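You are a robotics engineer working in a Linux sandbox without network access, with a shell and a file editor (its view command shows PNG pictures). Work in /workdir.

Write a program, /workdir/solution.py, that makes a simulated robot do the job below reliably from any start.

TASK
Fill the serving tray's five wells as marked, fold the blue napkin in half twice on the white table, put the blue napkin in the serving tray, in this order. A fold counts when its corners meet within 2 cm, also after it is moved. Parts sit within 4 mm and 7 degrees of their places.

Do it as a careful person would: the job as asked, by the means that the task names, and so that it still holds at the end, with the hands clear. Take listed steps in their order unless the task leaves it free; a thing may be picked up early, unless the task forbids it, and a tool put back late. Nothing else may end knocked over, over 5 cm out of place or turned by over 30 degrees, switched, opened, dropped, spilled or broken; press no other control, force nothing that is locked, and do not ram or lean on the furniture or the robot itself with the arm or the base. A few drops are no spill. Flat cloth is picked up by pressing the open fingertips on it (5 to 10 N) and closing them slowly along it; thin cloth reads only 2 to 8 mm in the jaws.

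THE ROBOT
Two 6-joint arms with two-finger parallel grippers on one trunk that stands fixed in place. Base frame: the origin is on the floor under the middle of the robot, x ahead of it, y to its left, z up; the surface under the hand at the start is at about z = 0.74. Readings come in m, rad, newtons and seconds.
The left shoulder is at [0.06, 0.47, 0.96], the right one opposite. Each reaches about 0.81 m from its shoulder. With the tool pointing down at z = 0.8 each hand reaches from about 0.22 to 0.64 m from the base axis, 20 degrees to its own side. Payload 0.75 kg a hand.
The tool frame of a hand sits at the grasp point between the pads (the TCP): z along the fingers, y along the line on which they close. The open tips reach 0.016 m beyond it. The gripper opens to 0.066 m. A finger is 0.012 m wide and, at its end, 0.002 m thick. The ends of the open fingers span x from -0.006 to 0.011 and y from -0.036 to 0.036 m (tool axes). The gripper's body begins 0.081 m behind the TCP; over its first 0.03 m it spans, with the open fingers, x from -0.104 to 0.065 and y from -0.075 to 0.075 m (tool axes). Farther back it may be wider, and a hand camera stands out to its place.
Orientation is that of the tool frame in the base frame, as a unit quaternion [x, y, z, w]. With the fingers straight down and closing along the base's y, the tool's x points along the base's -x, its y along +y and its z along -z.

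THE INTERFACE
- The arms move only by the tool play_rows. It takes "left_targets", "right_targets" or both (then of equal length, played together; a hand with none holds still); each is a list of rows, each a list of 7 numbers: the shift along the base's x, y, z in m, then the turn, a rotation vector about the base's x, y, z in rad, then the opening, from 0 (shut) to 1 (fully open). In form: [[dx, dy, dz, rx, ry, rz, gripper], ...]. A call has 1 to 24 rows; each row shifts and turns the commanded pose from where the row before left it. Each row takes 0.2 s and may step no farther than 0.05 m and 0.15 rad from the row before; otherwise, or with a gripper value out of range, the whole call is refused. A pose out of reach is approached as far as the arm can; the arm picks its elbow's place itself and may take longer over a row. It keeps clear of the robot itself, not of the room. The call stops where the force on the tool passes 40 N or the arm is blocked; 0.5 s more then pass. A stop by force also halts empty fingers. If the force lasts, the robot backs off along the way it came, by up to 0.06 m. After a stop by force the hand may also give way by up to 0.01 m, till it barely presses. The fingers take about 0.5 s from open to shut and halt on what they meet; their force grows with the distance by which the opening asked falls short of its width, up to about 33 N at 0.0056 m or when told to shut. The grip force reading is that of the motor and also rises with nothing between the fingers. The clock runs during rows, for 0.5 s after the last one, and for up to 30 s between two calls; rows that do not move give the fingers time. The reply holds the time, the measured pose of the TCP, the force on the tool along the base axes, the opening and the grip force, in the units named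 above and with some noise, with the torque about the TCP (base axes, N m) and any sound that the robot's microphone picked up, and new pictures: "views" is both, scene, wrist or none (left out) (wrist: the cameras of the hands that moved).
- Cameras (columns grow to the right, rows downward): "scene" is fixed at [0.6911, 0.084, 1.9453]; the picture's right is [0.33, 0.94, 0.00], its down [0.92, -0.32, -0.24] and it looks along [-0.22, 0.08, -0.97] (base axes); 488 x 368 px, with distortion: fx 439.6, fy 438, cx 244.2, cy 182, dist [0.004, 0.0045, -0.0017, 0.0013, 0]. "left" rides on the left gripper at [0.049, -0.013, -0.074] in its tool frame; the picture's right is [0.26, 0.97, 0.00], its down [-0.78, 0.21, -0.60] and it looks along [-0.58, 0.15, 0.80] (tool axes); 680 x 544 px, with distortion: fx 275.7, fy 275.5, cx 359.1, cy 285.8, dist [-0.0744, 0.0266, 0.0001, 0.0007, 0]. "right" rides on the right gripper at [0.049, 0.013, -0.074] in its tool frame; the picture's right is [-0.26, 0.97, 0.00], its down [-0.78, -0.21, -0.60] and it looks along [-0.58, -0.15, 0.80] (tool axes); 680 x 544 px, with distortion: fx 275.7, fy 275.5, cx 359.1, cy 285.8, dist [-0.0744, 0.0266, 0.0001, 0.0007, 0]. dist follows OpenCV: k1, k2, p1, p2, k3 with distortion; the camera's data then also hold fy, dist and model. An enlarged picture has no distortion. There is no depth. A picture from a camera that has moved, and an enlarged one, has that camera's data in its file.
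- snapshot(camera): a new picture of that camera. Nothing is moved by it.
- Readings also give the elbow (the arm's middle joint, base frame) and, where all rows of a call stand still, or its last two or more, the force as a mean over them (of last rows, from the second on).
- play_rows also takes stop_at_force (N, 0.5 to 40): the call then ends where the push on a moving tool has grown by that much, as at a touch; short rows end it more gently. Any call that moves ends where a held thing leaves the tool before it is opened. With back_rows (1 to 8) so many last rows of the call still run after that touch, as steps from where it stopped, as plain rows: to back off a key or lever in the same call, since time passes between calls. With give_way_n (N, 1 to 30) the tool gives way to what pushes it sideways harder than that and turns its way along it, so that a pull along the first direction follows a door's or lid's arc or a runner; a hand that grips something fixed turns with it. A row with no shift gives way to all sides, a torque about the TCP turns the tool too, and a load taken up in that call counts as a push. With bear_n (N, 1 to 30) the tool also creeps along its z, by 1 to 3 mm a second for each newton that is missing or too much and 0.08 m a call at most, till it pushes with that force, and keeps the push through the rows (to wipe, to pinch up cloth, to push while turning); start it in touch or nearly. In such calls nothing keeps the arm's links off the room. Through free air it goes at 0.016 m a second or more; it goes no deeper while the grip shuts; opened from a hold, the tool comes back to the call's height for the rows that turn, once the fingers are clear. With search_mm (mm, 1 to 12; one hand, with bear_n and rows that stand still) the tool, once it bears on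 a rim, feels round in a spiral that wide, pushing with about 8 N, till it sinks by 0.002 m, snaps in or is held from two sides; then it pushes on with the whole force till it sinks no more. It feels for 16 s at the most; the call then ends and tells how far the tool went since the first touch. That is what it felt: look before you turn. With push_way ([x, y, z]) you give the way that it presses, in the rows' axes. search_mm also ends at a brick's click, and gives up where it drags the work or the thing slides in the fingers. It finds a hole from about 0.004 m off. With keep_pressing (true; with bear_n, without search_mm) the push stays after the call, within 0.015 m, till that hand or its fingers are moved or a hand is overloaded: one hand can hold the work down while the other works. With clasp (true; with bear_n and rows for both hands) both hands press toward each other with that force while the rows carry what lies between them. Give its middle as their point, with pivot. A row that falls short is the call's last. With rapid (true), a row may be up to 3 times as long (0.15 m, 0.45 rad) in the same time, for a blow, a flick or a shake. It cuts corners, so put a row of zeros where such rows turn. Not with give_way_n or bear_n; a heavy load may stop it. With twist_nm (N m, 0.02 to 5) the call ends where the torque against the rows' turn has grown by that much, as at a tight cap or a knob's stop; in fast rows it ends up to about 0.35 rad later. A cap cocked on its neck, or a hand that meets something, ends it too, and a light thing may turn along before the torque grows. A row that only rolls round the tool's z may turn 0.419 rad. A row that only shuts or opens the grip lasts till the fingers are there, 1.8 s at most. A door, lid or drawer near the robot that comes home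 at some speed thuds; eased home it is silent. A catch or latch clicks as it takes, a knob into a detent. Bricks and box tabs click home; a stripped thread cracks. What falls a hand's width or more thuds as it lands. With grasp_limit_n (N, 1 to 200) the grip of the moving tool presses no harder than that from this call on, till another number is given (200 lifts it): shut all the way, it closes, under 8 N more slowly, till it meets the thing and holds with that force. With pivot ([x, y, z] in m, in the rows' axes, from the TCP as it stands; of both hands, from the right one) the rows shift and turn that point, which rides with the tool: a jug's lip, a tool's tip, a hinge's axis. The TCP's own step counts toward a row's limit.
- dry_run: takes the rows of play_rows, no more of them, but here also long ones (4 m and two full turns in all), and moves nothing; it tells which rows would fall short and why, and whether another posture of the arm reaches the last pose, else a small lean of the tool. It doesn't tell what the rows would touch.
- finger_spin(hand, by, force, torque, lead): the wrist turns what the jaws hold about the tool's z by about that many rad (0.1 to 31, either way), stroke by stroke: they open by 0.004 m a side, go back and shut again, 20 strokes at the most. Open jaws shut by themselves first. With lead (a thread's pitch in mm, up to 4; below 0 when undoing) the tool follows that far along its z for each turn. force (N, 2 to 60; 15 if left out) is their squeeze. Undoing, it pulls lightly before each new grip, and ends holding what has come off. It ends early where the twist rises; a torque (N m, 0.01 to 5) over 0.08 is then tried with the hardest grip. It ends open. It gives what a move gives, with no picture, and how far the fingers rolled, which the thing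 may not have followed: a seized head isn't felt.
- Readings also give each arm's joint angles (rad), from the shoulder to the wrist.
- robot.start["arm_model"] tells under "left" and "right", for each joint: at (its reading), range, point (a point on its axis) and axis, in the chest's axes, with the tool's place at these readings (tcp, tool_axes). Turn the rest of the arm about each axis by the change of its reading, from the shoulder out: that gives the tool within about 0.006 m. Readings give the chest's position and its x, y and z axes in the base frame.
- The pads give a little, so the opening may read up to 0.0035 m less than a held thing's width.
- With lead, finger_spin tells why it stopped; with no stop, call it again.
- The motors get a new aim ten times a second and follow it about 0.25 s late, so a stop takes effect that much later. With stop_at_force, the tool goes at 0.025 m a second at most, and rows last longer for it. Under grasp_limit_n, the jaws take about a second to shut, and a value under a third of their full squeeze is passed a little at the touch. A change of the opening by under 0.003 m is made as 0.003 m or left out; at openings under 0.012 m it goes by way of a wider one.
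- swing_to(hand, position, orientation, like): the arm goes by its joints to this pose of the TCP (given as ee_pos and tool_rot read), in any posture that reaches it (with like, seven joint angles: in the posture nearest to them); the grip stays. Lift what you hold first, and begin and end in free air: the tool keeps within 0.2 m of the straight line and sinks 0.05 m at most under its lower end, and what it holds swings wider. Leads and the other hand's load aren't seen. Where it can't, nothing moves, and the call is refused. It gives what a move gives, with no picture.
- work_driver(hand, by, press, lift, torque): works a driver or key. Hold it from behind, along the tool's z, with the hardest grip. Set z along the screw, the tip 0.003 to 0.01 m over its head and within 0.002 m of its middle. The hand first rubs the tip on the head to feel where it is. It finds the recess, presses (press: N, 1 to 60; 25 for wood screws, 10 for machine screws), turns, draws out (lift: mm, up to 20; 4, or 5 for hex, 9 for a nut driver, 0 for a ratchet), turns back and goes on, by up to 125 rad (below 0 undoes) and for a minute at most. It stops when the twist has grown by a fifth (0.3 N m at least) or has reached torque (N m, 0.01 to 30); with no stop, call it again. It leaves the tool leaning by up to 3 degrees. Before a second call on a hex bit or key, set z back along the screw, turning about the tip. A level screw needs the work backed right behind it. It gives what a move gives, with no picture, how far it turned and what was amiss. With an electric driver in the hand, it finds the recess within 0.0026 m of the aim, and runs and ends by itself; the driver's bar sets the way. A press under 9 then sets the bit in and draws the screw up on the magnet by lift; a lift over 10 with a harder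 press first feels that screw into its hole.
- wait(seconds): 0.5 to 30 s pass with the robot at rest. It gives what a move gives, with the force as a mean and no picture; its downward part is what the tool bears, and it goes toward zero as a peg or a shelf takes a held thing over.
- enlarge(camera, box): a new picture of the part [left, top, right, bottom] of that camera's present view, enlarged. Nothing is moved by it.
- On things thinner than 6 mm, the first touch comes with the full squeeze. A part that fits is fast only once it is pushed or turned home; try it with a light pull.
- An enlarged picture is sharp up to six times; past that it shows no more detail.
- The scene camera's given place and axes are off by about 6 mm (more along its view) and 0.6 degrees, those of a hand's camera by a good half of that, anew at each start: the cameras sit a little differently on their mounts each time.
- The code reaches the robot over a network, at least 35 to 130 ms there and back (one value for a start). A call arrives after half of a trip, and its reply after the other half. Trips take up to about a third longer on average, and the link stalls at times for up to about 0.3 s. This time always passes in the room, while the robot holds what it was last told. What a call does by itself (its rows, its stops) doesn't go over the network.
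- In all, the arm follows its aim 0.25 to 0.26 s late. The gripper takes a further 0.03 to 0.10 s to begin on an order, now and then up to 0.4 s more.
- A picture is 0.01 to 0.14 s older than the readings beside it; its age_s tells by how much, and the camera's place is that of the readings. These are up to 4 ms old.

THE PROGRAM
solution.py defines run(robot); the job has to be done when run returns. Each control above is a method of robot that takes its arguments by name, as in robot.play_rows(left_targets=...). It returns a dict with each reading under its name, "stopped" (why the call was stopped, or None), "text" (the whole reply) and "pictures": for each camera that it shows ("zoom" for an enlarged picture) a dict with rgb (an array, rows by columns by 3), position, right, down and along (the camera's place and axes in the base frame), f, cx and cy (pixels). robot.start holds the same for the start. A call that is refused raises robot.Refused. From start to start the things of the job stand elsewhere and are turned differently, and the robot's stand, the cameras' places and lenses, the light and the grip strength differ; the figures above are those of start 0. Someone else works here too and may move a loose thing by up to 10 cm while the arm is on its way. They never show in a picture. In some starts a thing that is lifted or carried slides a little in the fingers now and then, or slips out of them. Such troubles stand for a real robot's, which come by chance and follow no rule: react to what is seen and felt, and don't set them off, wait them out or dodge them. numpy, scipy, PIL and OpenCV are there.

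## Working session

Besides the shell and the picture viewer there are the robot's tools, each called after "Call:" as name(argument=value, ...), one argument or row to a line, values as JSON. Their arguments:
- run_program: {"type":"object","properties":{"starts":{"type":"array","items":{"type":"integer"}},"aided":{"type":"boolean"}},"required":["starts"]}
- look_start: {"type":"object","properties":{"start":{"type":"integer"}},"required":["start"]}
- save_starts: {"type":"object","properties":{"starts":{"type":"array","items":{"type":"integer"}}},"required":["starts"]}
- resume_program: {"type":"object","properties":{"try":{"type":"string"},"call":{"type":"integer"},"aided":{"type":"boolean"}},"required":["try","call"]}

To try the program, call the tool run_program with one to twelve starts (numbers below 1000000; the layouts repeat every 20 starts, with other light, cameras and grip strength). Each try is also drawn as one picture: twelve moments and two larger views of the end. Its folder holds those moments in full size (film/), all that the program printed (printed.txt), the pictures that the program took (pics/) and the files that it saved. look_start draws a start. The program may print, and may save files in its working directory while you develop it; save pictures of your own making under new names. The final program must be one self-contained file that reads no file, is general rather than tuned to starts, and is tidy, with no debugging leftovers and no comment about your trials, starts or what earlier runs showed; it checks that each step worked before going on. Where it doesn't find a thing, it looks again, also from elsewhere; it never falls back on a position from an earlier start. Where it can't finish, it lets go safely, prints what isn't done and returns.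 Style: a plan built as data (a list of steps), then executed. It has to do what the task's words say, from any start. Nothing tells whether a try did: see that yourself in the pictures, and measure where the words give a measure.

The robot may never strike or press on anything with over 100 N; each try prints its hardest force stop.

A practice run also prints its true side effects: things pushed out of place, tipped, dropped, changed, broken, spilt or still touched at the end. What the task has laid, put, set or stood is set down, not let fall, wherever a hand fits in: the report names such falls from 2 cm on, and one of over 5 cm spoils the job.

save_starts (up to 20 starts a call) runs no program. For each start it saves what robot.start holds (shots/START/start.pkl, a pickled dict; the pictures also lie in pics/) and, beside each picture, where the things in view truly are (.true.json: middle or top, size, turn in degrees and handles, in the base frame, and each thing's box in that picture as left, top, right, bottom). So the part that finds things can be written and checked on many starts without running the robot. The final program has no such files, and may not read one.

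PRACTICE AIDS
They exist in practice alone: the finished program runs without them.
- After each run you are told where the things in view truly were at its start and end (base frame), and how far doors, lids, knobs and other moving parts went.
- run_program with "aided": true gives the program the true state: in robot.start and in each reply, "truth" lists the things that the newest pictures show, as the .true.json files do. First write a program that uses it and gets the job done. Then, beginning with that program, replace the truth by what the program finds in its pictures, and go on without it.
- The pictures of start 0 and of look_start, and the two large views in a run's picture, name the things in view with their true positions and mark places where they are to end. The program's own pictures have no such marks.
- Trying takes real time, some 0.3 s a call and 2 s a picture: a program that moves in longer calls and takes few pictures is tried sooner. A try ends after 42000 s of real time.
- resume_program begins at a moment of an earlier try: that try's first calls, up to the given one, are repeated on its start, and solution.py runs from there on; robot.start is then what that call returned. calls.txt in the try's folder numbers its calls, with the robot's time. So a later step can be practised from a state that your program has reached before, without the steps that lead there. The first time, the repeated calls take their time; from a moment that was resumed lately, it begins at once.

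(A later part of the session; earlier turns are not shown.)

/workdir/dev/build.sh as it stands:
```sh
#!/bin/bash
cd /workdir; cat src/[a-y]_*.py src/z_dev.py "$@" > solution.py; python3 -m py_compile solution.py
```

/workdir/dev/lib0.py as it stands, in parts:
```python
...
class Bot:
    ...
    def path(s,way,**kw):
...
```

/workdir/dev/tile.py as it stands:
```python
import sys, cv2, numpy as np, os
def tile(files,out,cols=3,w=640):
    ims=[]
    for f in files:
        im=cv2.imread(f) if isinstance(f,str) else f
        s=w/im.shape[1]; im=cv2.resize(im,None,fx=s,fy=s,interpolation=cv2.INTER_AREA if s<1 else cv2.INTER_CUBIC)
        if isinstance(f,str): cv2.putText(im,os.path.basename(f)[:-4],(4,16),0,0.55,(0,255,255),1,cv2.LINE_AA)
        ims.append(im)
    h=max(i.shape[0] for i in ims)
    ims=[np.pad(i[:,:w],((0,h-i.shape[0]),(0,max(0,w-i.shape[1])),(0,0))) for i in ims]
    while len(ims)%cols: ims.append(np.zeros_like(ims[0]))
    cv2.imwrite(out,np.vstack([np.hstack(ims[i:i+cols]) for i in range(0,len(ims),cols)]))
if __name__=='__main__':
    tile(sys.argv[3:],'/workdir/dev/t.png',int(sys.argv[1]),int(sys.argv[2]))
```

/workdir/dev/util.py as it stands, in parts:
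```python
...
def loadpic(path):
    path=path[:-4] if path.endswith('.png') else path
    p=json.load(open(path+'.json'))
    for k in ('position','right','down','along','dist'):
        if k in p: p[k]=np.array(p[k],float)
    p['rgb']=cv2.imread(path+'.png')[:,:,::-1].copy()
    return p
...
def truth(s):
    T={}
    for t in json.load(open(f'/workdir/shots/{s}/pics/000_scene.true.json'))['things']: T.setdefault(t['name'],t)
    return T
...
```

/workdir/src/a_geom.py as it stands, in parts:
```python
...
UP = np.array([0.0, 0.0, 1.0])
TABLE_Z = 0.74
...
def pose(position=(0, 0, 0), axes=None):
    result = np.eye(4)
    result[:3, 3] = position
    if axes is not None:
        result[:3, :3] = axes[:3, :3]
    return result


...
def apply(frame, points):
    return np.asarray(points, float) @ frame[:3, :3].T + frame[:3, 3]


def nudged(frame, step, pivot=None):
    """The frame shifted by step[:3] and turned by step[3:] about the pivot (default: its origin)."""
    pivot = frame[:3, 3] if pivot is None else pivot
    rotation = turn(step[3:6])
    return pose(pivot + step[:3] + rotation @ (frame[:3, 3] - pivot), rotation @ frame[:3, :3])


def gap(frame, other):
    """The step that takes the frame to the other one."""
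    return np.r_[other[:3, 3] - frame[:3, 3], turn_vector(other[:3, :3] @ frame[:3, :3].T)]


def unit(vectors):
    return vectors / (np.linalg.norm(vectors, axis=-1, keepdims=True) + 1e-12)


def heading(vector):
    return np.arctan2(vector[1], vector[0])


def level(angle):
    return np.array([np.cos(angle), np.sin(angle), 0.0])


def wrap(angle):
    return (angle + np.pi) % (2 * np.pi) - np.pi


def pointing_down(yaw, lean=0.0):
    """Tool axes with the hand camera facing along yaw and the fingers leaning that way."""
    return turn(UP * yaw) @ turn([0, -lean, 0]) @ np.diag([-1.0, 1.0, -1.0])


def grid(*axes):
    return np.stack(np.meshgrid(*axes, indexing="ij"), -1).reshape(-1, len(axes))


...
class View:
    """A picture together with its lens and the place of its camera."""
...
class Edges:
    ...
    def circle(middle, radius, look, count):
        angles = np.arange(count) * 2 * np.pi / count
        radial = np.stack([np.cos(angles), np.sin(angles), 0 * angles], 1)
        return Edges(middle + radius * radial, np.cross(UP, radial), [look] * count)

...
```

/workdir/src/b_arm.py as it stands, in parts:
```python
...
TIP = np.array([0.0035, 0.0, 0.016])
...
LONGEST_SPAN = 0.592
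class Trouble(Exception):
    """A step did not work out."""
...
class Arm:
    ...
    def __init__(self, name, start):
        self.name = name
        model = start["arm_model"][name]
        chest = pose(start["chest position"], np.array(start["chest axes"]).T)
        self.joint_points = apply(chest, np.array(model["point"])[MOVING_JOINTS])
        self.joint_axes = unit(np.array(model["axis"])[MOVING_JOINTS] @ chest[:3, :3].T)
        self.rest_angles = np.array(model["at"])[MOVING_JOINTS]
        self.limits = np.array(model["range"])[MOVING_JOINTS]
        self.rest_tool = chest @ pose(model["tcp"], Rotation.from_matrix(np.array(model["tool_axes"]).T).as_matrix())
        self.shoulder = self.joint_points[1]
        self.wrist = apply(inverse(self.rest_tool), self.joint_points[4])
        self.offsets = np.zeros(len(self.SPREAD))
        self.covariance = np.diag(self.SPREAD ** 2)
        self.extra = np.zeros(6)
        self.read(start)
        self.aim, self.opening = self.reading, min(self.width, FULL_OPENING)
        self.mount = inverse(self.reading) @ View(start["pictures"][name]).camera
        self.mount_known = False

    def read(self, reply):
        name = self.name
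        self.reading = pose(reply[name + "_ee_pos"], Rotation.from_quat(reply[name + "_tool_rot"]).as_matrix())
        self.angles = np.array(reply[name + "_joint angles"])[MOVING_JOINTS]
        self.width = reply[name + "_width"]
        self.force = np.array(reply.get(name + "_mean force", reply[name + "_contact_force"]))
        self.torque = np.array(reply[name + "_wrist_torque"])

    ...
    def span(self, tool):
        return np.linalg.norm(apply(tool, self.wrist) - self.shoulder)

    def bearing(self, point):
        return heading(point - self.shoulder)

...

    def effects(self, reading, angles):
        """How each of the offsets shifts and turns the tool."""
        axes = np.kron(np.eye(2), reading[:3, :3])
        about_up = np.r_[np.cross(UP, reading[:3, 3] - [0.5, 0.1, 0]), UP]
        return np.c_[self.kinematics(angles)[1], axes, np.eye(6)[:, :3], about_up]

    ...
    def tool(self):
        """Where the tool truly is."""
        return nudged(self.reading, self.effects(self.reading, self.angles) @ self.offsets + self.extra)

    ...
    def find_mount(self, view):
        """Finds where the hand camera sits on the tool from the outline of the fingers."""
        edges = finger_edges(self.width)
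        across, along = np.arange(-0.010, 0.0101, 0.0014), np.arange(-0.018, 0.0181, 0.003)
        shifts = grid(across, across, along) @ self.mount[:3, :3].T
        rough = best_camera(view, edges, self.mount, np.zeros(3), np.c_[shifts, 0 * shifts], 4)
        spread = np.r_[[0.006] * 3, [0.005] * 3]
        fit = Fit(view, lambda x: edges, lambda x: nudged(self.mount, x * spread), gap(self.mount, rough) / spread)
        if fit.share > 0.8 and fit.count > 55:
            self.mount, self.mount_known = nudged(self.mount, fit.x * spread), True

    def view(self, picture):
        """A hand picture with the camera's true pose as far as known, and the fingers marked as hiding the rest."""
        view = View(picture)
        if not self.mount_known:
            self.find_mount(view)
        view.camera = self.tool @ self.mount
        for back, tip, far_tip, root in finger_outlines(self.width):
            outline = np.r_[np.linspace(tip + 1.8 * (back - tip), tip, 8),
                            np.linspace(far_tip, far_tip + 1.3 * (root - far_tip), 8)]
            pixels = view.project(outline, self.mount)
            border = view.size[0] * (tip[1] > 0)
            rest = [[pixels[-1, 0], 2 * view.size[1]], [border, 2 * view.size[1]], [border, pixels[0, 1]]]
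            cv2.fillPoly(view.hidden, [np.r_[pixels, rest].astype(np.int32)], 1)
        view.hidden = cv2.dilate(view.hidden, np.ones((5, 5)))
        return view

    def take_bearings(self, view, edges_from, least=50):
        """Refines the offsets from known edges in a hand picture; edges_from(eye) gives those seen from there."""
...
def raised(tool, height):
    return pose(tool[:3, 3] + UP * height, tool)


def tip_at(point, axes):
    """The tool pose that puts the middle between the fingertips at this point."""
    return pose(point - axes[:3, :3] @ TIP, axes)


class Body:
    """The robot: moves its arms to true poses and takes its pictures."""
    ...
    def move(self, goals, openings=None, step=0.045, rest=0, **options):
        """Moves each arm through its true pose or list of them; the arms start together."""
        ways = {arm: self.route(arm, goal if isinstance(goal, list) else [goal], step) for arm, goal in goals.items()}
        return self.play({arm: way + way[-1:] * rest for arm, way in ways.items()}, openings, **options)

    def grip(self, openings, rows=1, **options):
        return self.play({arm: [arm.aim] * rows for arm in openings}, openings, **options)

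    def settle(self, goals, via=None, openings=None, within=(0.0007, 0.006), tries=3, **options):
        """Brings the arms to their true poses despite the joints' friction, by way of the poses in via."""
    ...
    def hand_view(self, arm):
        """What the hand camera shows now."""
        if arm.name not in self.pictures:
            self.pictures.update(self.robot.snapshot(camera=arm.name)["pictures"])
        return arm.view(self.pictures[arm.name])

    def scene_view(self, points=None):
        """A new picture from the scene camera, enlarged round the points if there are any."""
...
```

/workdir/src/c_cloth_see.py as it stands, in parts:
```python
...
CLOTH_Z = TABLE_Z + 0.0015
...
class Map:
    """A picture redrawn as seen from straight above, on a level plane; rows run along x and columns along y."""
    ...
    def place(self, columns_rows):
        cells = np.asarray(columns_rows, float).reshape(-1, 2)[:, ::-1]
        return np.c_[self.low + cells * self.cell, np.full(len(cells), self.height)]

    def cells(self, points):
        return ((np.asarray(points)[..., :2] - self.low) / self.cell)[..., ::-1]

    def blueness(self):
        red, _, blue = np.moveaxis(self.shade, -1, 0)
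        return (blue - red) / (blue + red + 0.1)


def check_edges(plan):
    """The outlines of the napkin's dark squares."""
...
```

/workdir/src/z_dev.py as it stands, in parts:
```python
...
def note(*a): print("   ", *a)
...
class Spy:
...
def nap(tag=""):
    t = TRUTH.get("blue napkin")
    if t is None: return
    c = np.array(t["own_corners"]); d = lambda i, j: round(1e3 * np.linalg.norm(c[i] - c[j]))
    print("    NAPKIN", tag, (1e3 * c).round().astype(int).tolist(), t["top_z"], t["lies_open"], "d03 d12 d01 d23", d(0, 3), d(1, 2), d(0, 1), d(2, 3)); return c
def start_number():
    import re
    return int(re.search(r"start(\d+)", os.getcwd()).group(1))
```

View /workdir/dev/t.png

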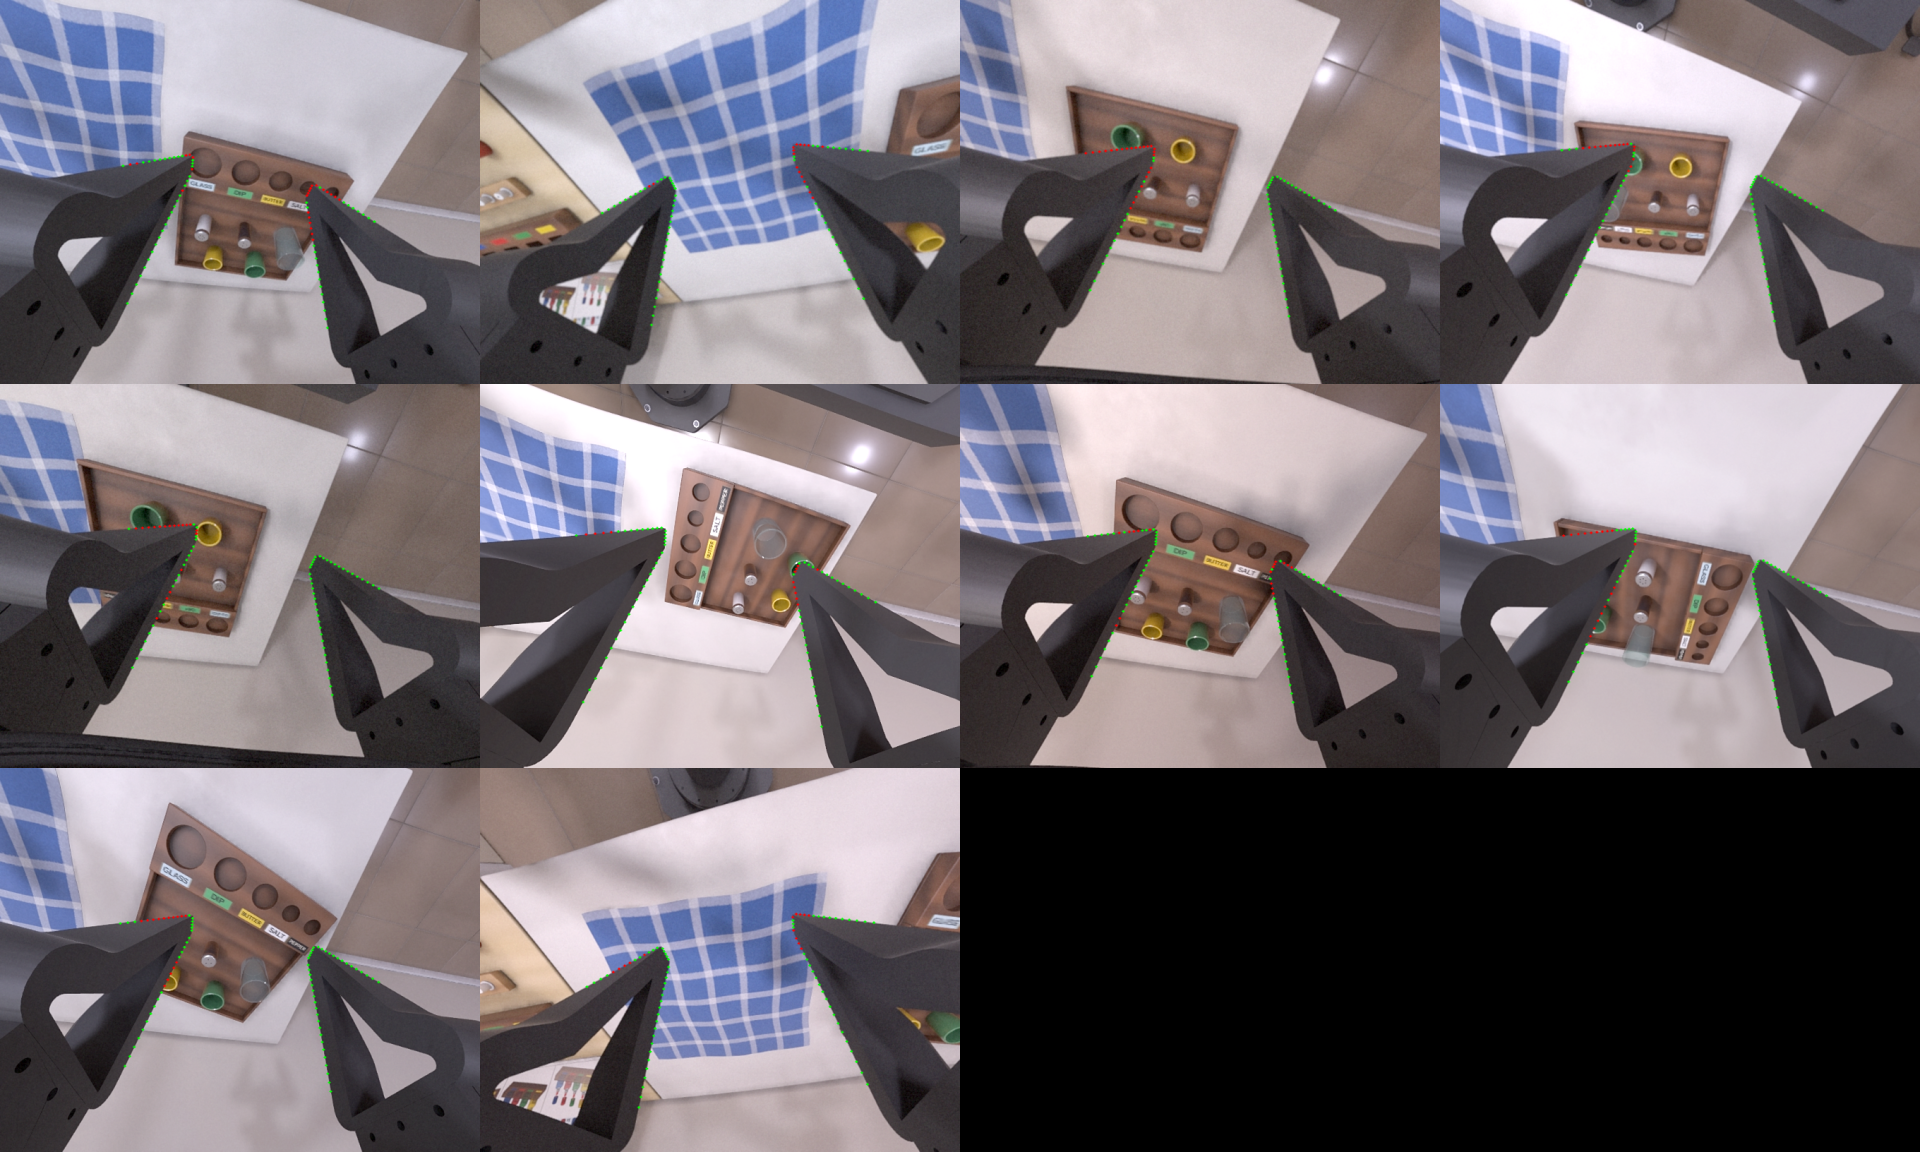

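```bash
cd /workdir; python3 - <<'EOF'
import re
p='src/b_arm.py';s=open(p).read()
s=s.replace("self.mount_known = False","self.mount_share = 0.5")
s=s.replace("""        if fit.share > 0.8 and fit.count > 55:
            self.mount, self.mount_known = nudged(self.mount, fit.x * spread), True""","""        if fit.share > self.mount_share and fit.count > 40:
            self.mount, self.mount_share = nudged(self.mount, fit.x * spread), fit.share""")
s=s.replace("if not self.mount_known:","if self.mount_share < 0.75 and self.width > 0.06:")
open(p,'w').write(s)
EOF
ls runs/004_start9 runs/004_start9/pics; cat runs/004_start9/printed.txt | cut -c1-260 | head -50; cat runs/004_start9/calls.txt | cut -c1-200
```

```text
runs/004_start9:
calls.txt
film
film.png
pics
printed.txt
solution.py

runs/004_start9/pics:
000_left.json
000_left.png
000_right.json
000_right.png
000_scene.json
000_scene.png
002_left.json
002_left.png
002_right.json
002_right.png
002_scene.json
002_scene.png
003_left.json
003_left.png
003_right.json
003_right.png
004_left.json
004_left.png
004_right.json
004_right.png
006_left.json
006_left.png
006_right.json
006_right.png
006_scene.json
006_scene.png
007_left.json
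007_left.png
007_right.json
007_right.png
007_scene.json
007_scene.png
008_zoom.json
008_zoom.png
009_left.json
009_left.png
009_right.json
009_right.png
009_scene.json
009_scene.png
010_zoom.json
010_zoom.png
011_left.json
011_left.png
011_right.json
011_right.png
011_scene.json
011_scene.png
012_zoom.json
012_zoom.png
013_left.json
013_left.png
013_right.json
013_right.png
014_left.json
014_left.png
014_right.json
014_right.png
014_scene.json
014_scene.png
015_left.json
015_left.png
015_right.json
015_right.png
015_scene.json
015_scene.png
016_zoom.json
016_zoom.png
   napkin  [[0.293, 0.095, 0.741], [0.264, -0.267, 0.741], [0.623, -0.302, 0.741], [0.651, 0.06, 0.741]] 0.742 1.0 {}
[1] above t=3.0 | l [0.3145 0.0838 0.8885] F[-5.3, 7.5, -0.9] w0.04 g0.0 | r [ 0.2778 -0.2366  0.8971] F[4.8, 5.6, -1.4] w0.04 g0.0
[2] near t=4.8 | l [0.3177 0.08   0.7736] F[0.4, -0.7, 3.3] w0.04 g0.1 | r [ 0.2782 -0.2372  0.7841] F[0.4, 2.3, 2.0] w0.04 g0.0
[3] press t=7.0 | l [0.3188 0.0783 0.7569] F[0.04, -0.13, 5.5] w0.0397 g0.0 | r [ 0.2786 -0.237   0.7594] F[0.54, 0.73, 2.78] w0.04 g0.0
t: 7.0
left_ee_pos: [0.3188, 0.0783, 0.7569]
left_tool_rot: [0.74, 0.673, -0.006, 0.004]
left_contact_force: [-1.8, 3.0, 11.8]
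left_mean force: [0.04, -0.13, 5.5]
left_wrist_torque: [0.24, -0.14, 0.04]
left_width: 0.0397
left_grasp_force: 0.0
left_joint angles: [0.983, 0.7, 0.0, 1.576, 0.016, 0.855, -0.693]
left_elbow: [0.1931, 0.271, 1.1511]
right_ee_pos: [0.2786, -0.237, 0.7594]
right_tool_rot: [0.05, 0.999, 0.009, 0.003]
right_contact_force: [0.4, 0.9, 2.6]
right_mean force: [0.54, 0.73, 2.78]
right_wrist_torque: [-0.13, 0.02, -0.01]
right_width: 0.04
right_grasp_force: 0.0
right_joint angles: [0.813, 0.372, 0.0, 2.239, 0.014, 0.515, 0.901]
right_elbow: [0.173, -0.35, 1.218]
left joints allow a turn about the tool's z of: [2.269, -3.665]
right joints allow a turn about the tool's z of: [2.094, -3.84]
chest position: [-0.0003, 0.0, 0.96]
chest axes: [[1.0, 0.0, 0.0001], [0.0, 1.0, 0.0], [-0.0001, 0.0, 1.0]]
[4] half t=10.6 | l [0.3197 0.0783 0.7569] F[0.14, 0.56, 9.83] w0.018 g0.1 | r [ 0.279  -0.237   0.7573] F[-0.36, -0.64, 10.55] w0.018 g0.3
[5] shut t=19.9 | l [0.32   0.0779 0.7568] F[2.06, -2.05, 10.29] w0.0019 g22.2 | r [ 0.2795 -0.2354  0.7572] F[-1.08, -0.63, 9.82] w0.0015 g0.1
t: 19.9
left_ee_pos: [0.32, 0.0779, 0.7568]
left_tool_rot: [0.74, 0.672, -0.008, 0.008]
left_contact_force: [3.1, -1.7, 9.7]
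left_mean force: [2.06, -2.05, 10.29]
left_wrist_torque: [0.17, 0.09, -0.04]
left_width: 0.0019
left_grasp_force: 22.2
left_joint angles: [0.981, 0.7, 0.0, 1.578, 0.016, 0.846, -0.696]
left_elbow: [0.1931, 0.2721, 1.1511]
right_ee_pos: [0.2795, -0.2354, 0.7572]
right_tool_rot: [0.049, 0.999, 0.013, 0.006]
right_contact_force: [-1.6, 0.1, 9.8]
right_mean force: [-1.08, -0.63, 9.82]
right_wrist_torque: [-0.03, 0.1, 0.01]
right_width: 0.0015
right_grasp_force: 0.1
right_joint angles: [0.813, 0.379, 0.0, 2.241, 0.017, 0.496, 0.895]
right_elbow: [0.1737, -0.349, 1.2169]
left joints allow a turn about the tool's z of: [2.269, -3.665]
right joints allow a turn about the tool's z of: [2.094, -3.84]
1 3.0 s play_rows
2 4.8 s play_rows
3 7.0 s play_rows
4 10.6 s play_rows
5 19.9 s play_rows
6 21.7 s play_rows
7 21.8 s enlarge
8 24.6 s play_rows
9 24.7 s enlarge
10 25.6 s play_rows
11 25.8 s enlarge
12 27.9 s play_rows
13 28.7 s play_rows
14 31.9 s play_rows
15 31.9 s enlarge
```

View /workdir/runs/004_start9/film.png

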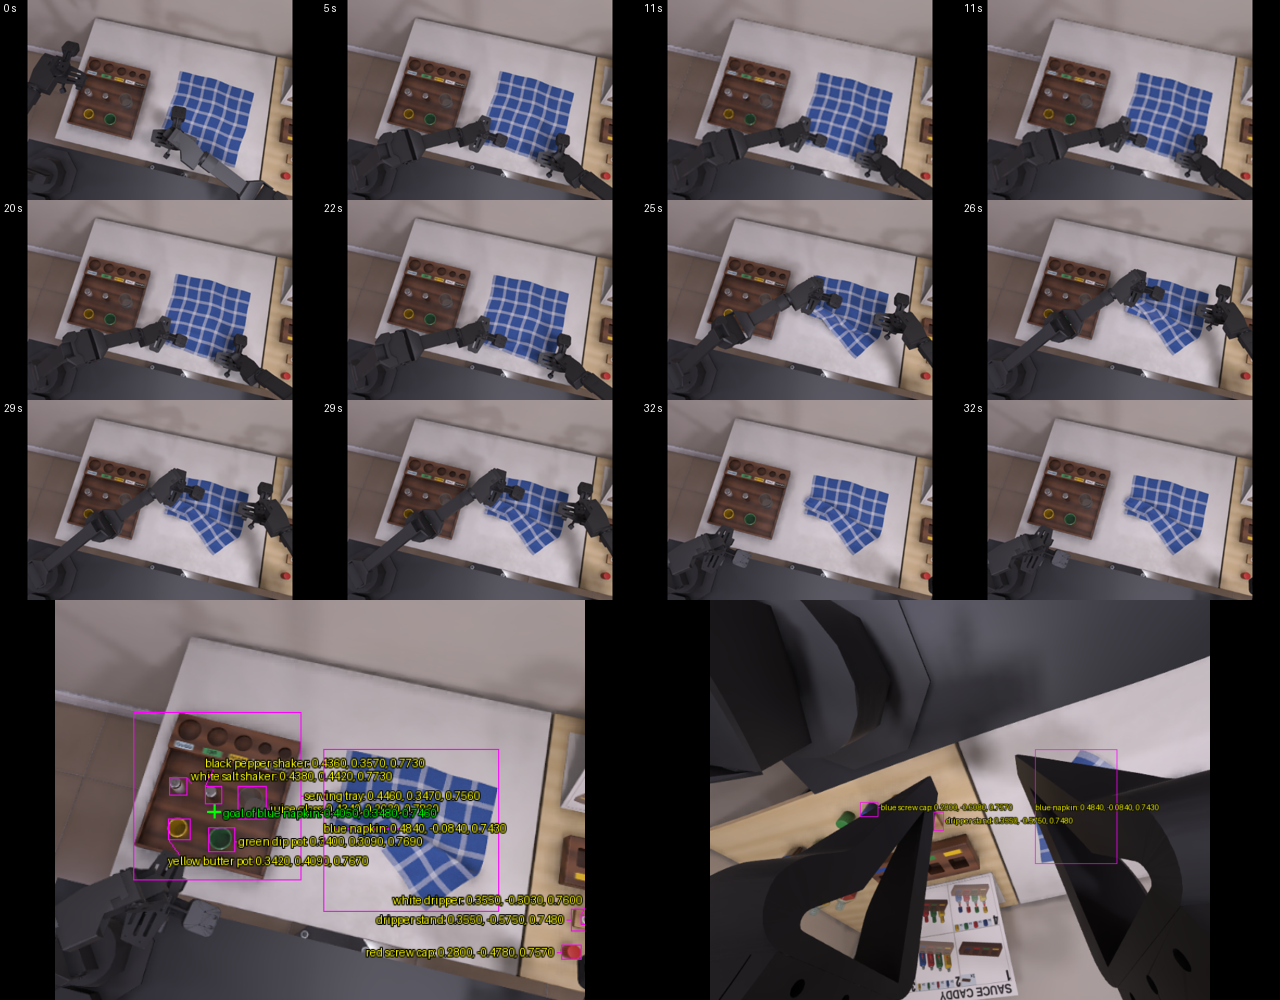

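```bash
cd /workdir; cat > dev/t3.py <<'EOF'
from t1 import *
ims=[]
for s in (9,5,0):
    v=View(loadpic(f'runs/006_start{s}/pics/004_zoom'));t=truth(s)['blue napkin']
    c=np.array(t['centre']);plan=Map(v,c-0.25,c+0.25,CLOTH_Z)
    im=np.clip(plan.shade*230,0,255).astype(np.uint8)[:,:,::-1].copy()
    for q in plan.cells(np.array(t['own_corners'])): cv2.circle(im,(int(q[0]),int(q[1])),3,(0,0,255),1)
    ims.append(im)
    b=cv2.GaussianBlur(plan.blueness(),(0,0),1);ims.append(cv2.applyColorMap(np.clip((b+0.05)*255/0.25,0,255).astype(np.uint8),cv2.COLORMAP_JET))
tile(ims[::2]+ims[1::2],'dev/t.png',3,640)
EOF
python3 dev/t3.py
```

```text
(no output)
```

View /workdir/dev/t.png

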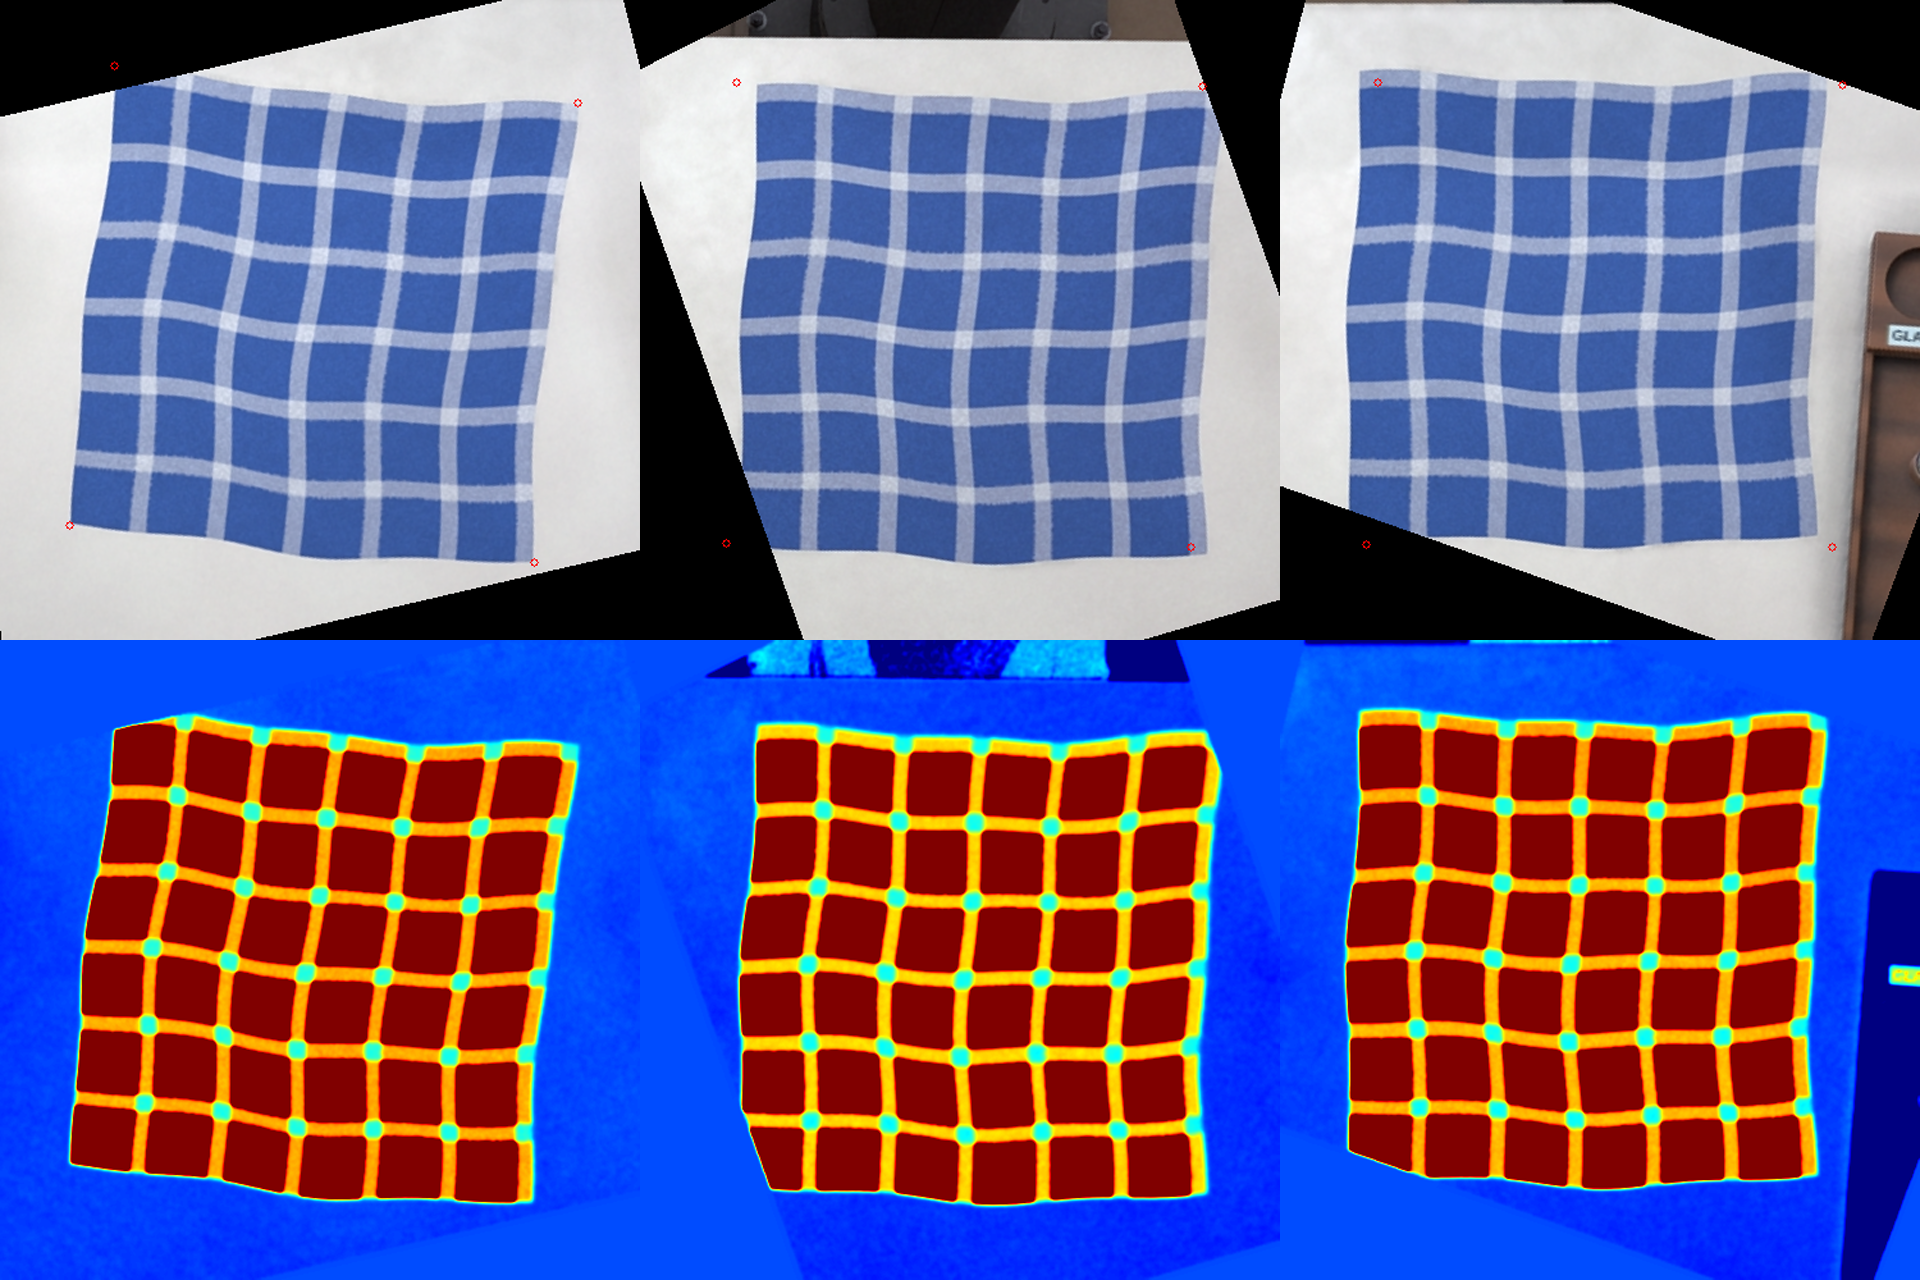

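```bash
cd /workdir; cat >> src/c_cloth_see.py <<'EOF'


class Napkin:
    """The napkin as it lies in a picture: its outline, its four corners (anticlockwise) and its pattern."""

    def __init__(self, view, height=CLOTH_Z):
        self.plan = plan = Map(view, *WORK_AREA, height)
        blue = cv2.GaussianBlur(plan.blueness(), (0, 0), 1.0)
        lit = plan.shade[..., 2] > 0.3
        cloth = cv2.morphologyEx(((blue > 0.06) & lit).astype(np.uint8), cv2.MORPH_CLOSE, np.ones((5, 5)))
        labels, count = ndimage.label(cv2.morphologyEx(cloth, cv2.MORPH_OPEN, np.ones((3, 3))))
        darks = ndimage.sum((blue > 0.27) & lit, labels, np.arange(count + 1))
        if darks[1:].max(initial=0) * plan.cell ** 2 < 0.003:
            raise Trouble("the napkin is not in sight")
        self.mask = ndimage.binary_fill_holes(labels == 1 + darks[1:].argmax())
        outline = cv2.findContours(self.mask.astype(np.uint8), cv2.RETR_EXTERNAL, cv2.CHAIN_APPROX_NONE)[0][0]
        self.outline = plan.place(outline)
        self.area = self.mask.sum() * plan.cell ** 2
        box = plan.place(cv2.boxPoints(cv2.minAreaRect(outline)))
        self.middle = box.mean(0)
        along = heading(box[1] - box[0])
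        diagonals = [level(along + np.pi / 4 + quarter * np.pi / 2) for quarter in range(4)]
        self.corners = np.array([self.outline[(self.outline @ diagonal).argmax()] for diagonal in diagonals])
        self.sides = np.linalg.norm(np.roll(self.corners, -1, 0) - self.corners, axis=1)
        self.edges = check_edges(plan)

    def side_toward(self, direction):
        """The two corners of the side that faces this way."""
        index = ((self.corners + np.roll(self.corners, -1, 0)) @ direction).argmax()
        return self.corners[index], self.corners[(index + 1) % 4]

    def inside_of(self, side, inset):
        """The point this far in from the middle of a side."""
        middle, along = np.mean(side, 0), unit(side[1] - side[0])
        inward = np.cross(UP, along)
        near = self.outline[(abs((self.outline - middle) @ along) < 0.02) & (abs((self.outline - middle) @ inward) < 0.04)]
        return middle + inward * (inset + np.median((near - middle) @ inward))
EOF
sed -i 's/^CHECK_LOOK = .*/&\nWORK_AREA = ((0.16, -0.42), (0.86, 0.62))/' src/c_cloth_see.py
python3 - <<'EOF'
p='/workdir/src/b_arm.py';s=open(p).read()
s=s.replace('''    def effects(self, reading, angles):''','''    def leaning(self, tool, axis=None, spare=0.0):
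        """This pose, leant about the fingertips (and about the axis, if given) just enough to be in reach."""
        tip = apply(tool, TIP)
        axis = np.cross(UP, level(self.bearing(tip))) if axis is None else axis
        options = [nudged(tool, np.r_[0, 0, 0, axis * angle * way], tip)
                   for angle in np.arange(0, 1.0, 0.01) for way in (1, -1)]
        fitting = [option for option in options if self.span(option) <= LONGEST_SPAN - spare]
        return fitting[0] if fitting else min(options, key=self.span)

    def effects(self, reading, angles):''')
open(p,'w').write(s)
EOF
cat > dev/e1.py <<'EOF'


PARK = {"left": pose([0.24, 0.56, 1.0], pointing_down(0.0)), "right": pose([0.24, -0.50, 1.0], pointing_down(0.0))}
def table_points(low=(0.2, -0.38), high=(0.76, 0.26)):
    return grid([low[0], high[0]], [low[1], high[1]], [TABLE_Z])
def park(body):
    body.move({a: [raised(a.tool, max(0, 0.93 - a.tool[2, 3])), PARK[a.name]] for a in body.arms.values()}, step=0.049)
def look(body, tag):
    n = Napkin(body.scene_view(table_points())); nap(tag)
    note("seen", (1e3 * n.corners[:, :2]).round().tolist(), 1e3 * n.sides, round(n.area / 0.131, 3)); return n
def pinch(body, napkin, spots, opening, force, steps):
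    body.move({a: raised(t, 0.08) for a, t in spots.items()}, {a: opening for a in spots}, rest=1, views="wrist")
    for a in spots: a.take_bearings(body.hand_view(a), lambda eye: napkin.edges)
    body.settle({a: raised(t, 0.012) for a, t in spots.items()}, within=(0.0015, 0.008), tries=2)
    body.grip({a: opening for a in spots}, rows=8, bear_n=force, views="wrist")
    for a, t in spots.items():
        e = gap(t, a.tool); note("pressed", a.name, 1e3 * e[:3], np.degrees(t[:3, :3].T @ e[3:]))
        keep = (a.offsets, a.covariance, a.extra); a.take_bearings(body.hand_view(a), lambda eye: napkin.edges)
        e = gap(t, a.tool); note("   seen", a.name, 1e3 * e[:3], np.degrees(t[:3, :3].T @ e[3:])); a.offsets, a.covariance, a.extra = keep
    widths = list(np.linspace(opening, 0.013, steps + 1)[1:]) + [0.0, 0.0]
    body.grip({a: widths for a in spots}, rows=len(widths), bear_n=force, views="wrist")
def run(robot):
    s = start_number(); body = Body(Spy(robot)); L, R = body.left, body.right
    opening, force, steps, inset = [(0.04, 6, 4, 0.018), (0.025, 6, 2, 0.018), (0.055, 6, 6, 0.018), (0.04, 3, 4, 0.018), (0.04, 9, 4, 0.018), (0.04, 6, 1, 0.018),
                                    (0.04, 6, 4, 0.010), (0.04, 6, 4, 0.035), (0.03, 4, 1, 0.018), (0.03, 8, 3, 0.025), (0.018, 6, 1, 0.018), (0.064, 6, 4, 0.018)][s % 20]
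    print("VARIANT", opening, force, steps, inset)
    park(body); n = look(body, "start")
    pts = {L: n.inside_of(n.side_toward(level(np.pi / 2)), inset), R: n.inside_of(n.side_toward(level(-np.pi / 2)), inset)}
    across = heading(pts[R] - pts[L]); half = np.linalg.norm(pts[R] - pts[L]) / 2
    spots = {}
    for a, yaw in ((L, across), (R, across + np.pi)):
        t = tip_at(pts[a], pointing_down(yaw)); spots[a] = a.leaning(t, t[:3, 1], 0.008)
    pinch(body, n, spots, opening, force, steps)
    def hold(x, y, h, yaw=0.0):
        out = {}
        for a, sg in ((L, 1), (R, -1)):
            out[a] = a.leaning(tip_at(np.array([x, y, TABLE_Z + h]) + sg * half * level(yaw + np.pi / 2), pointing_down(yaw - sg * np.pi / 2)))
        return out
    mid = (pts[L] + pts[R]) / 2; yaw0 = wrap(across + np.pi / 2)
    body.move(hold(mid[0], mid[1], 0.06, yaw0), step=0.02, rest=1, views="wrist")
    for a in (L, R): a.aim = a.reading
    def along(keys, step, **k):
        poses = [hold(*key) for key in keys]
        body.move({a: [p[a] for p in poses] for a in (L, R)}, step=step, **k)
    along([(mid[0], mid[1], 0.2, yaw0), (0.54, -0.05, 0.2)], 0.025, rest=2, views="both"); nap("hanging")
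    along([(0.53, -0.05, 0.175), (0.42, -0.05, 0.09), (0.32, -0.05, 0.02), (0.30, -0.05, 0.012)], 0.02, rest=1, views="both"); nap("laid")
    for a in (L, R): a.aim = a.reading
    body.grip({L: 0.014, R: 0.014})
    along([(0.27, -0.05, 0.012), (0.26, -0.05, 0.06)], 0.015, views="wrist")
    park(body); look(body, "end")
EOF
dev/build.sh dev/e1.py; python3 - <<'EOF'
import sys;sys.path.insert(0,'/workdir/dev')
from t1 import *
for s in (9,5,0):
    n=Napkin(View(loadpic(f'runs/006_start{s}/pics/004_zoom')));print(1e3*n.corners,1e3*n.sides,n.area,len(n.edges))
EOF
```

```text
[[ 282.  -267.   741.5]
 [ 619.  -303.   741.5]
 [ 650.    57.   741.5]
 [ 305.    92.   741.5]] [338.9 361.3 346.8 359.7] 0.12742399999999998 804
[[ 296.  -211.   741.5]
 [ 657.  -201.   741.5]
 [ 660.   138.   741.5]
 [ 302.   139.   741.5]] [361.1 339.  358.  350.1] 0.12820199999999998 801
[[ 250.  -206.   741.5]
 [ 592.  -217.   741.5]
 [ 612.   148.   741.5]
 [ 253.   144.   741.5]] [342.2 365.5 359.  350. ] 0.129246 819
```

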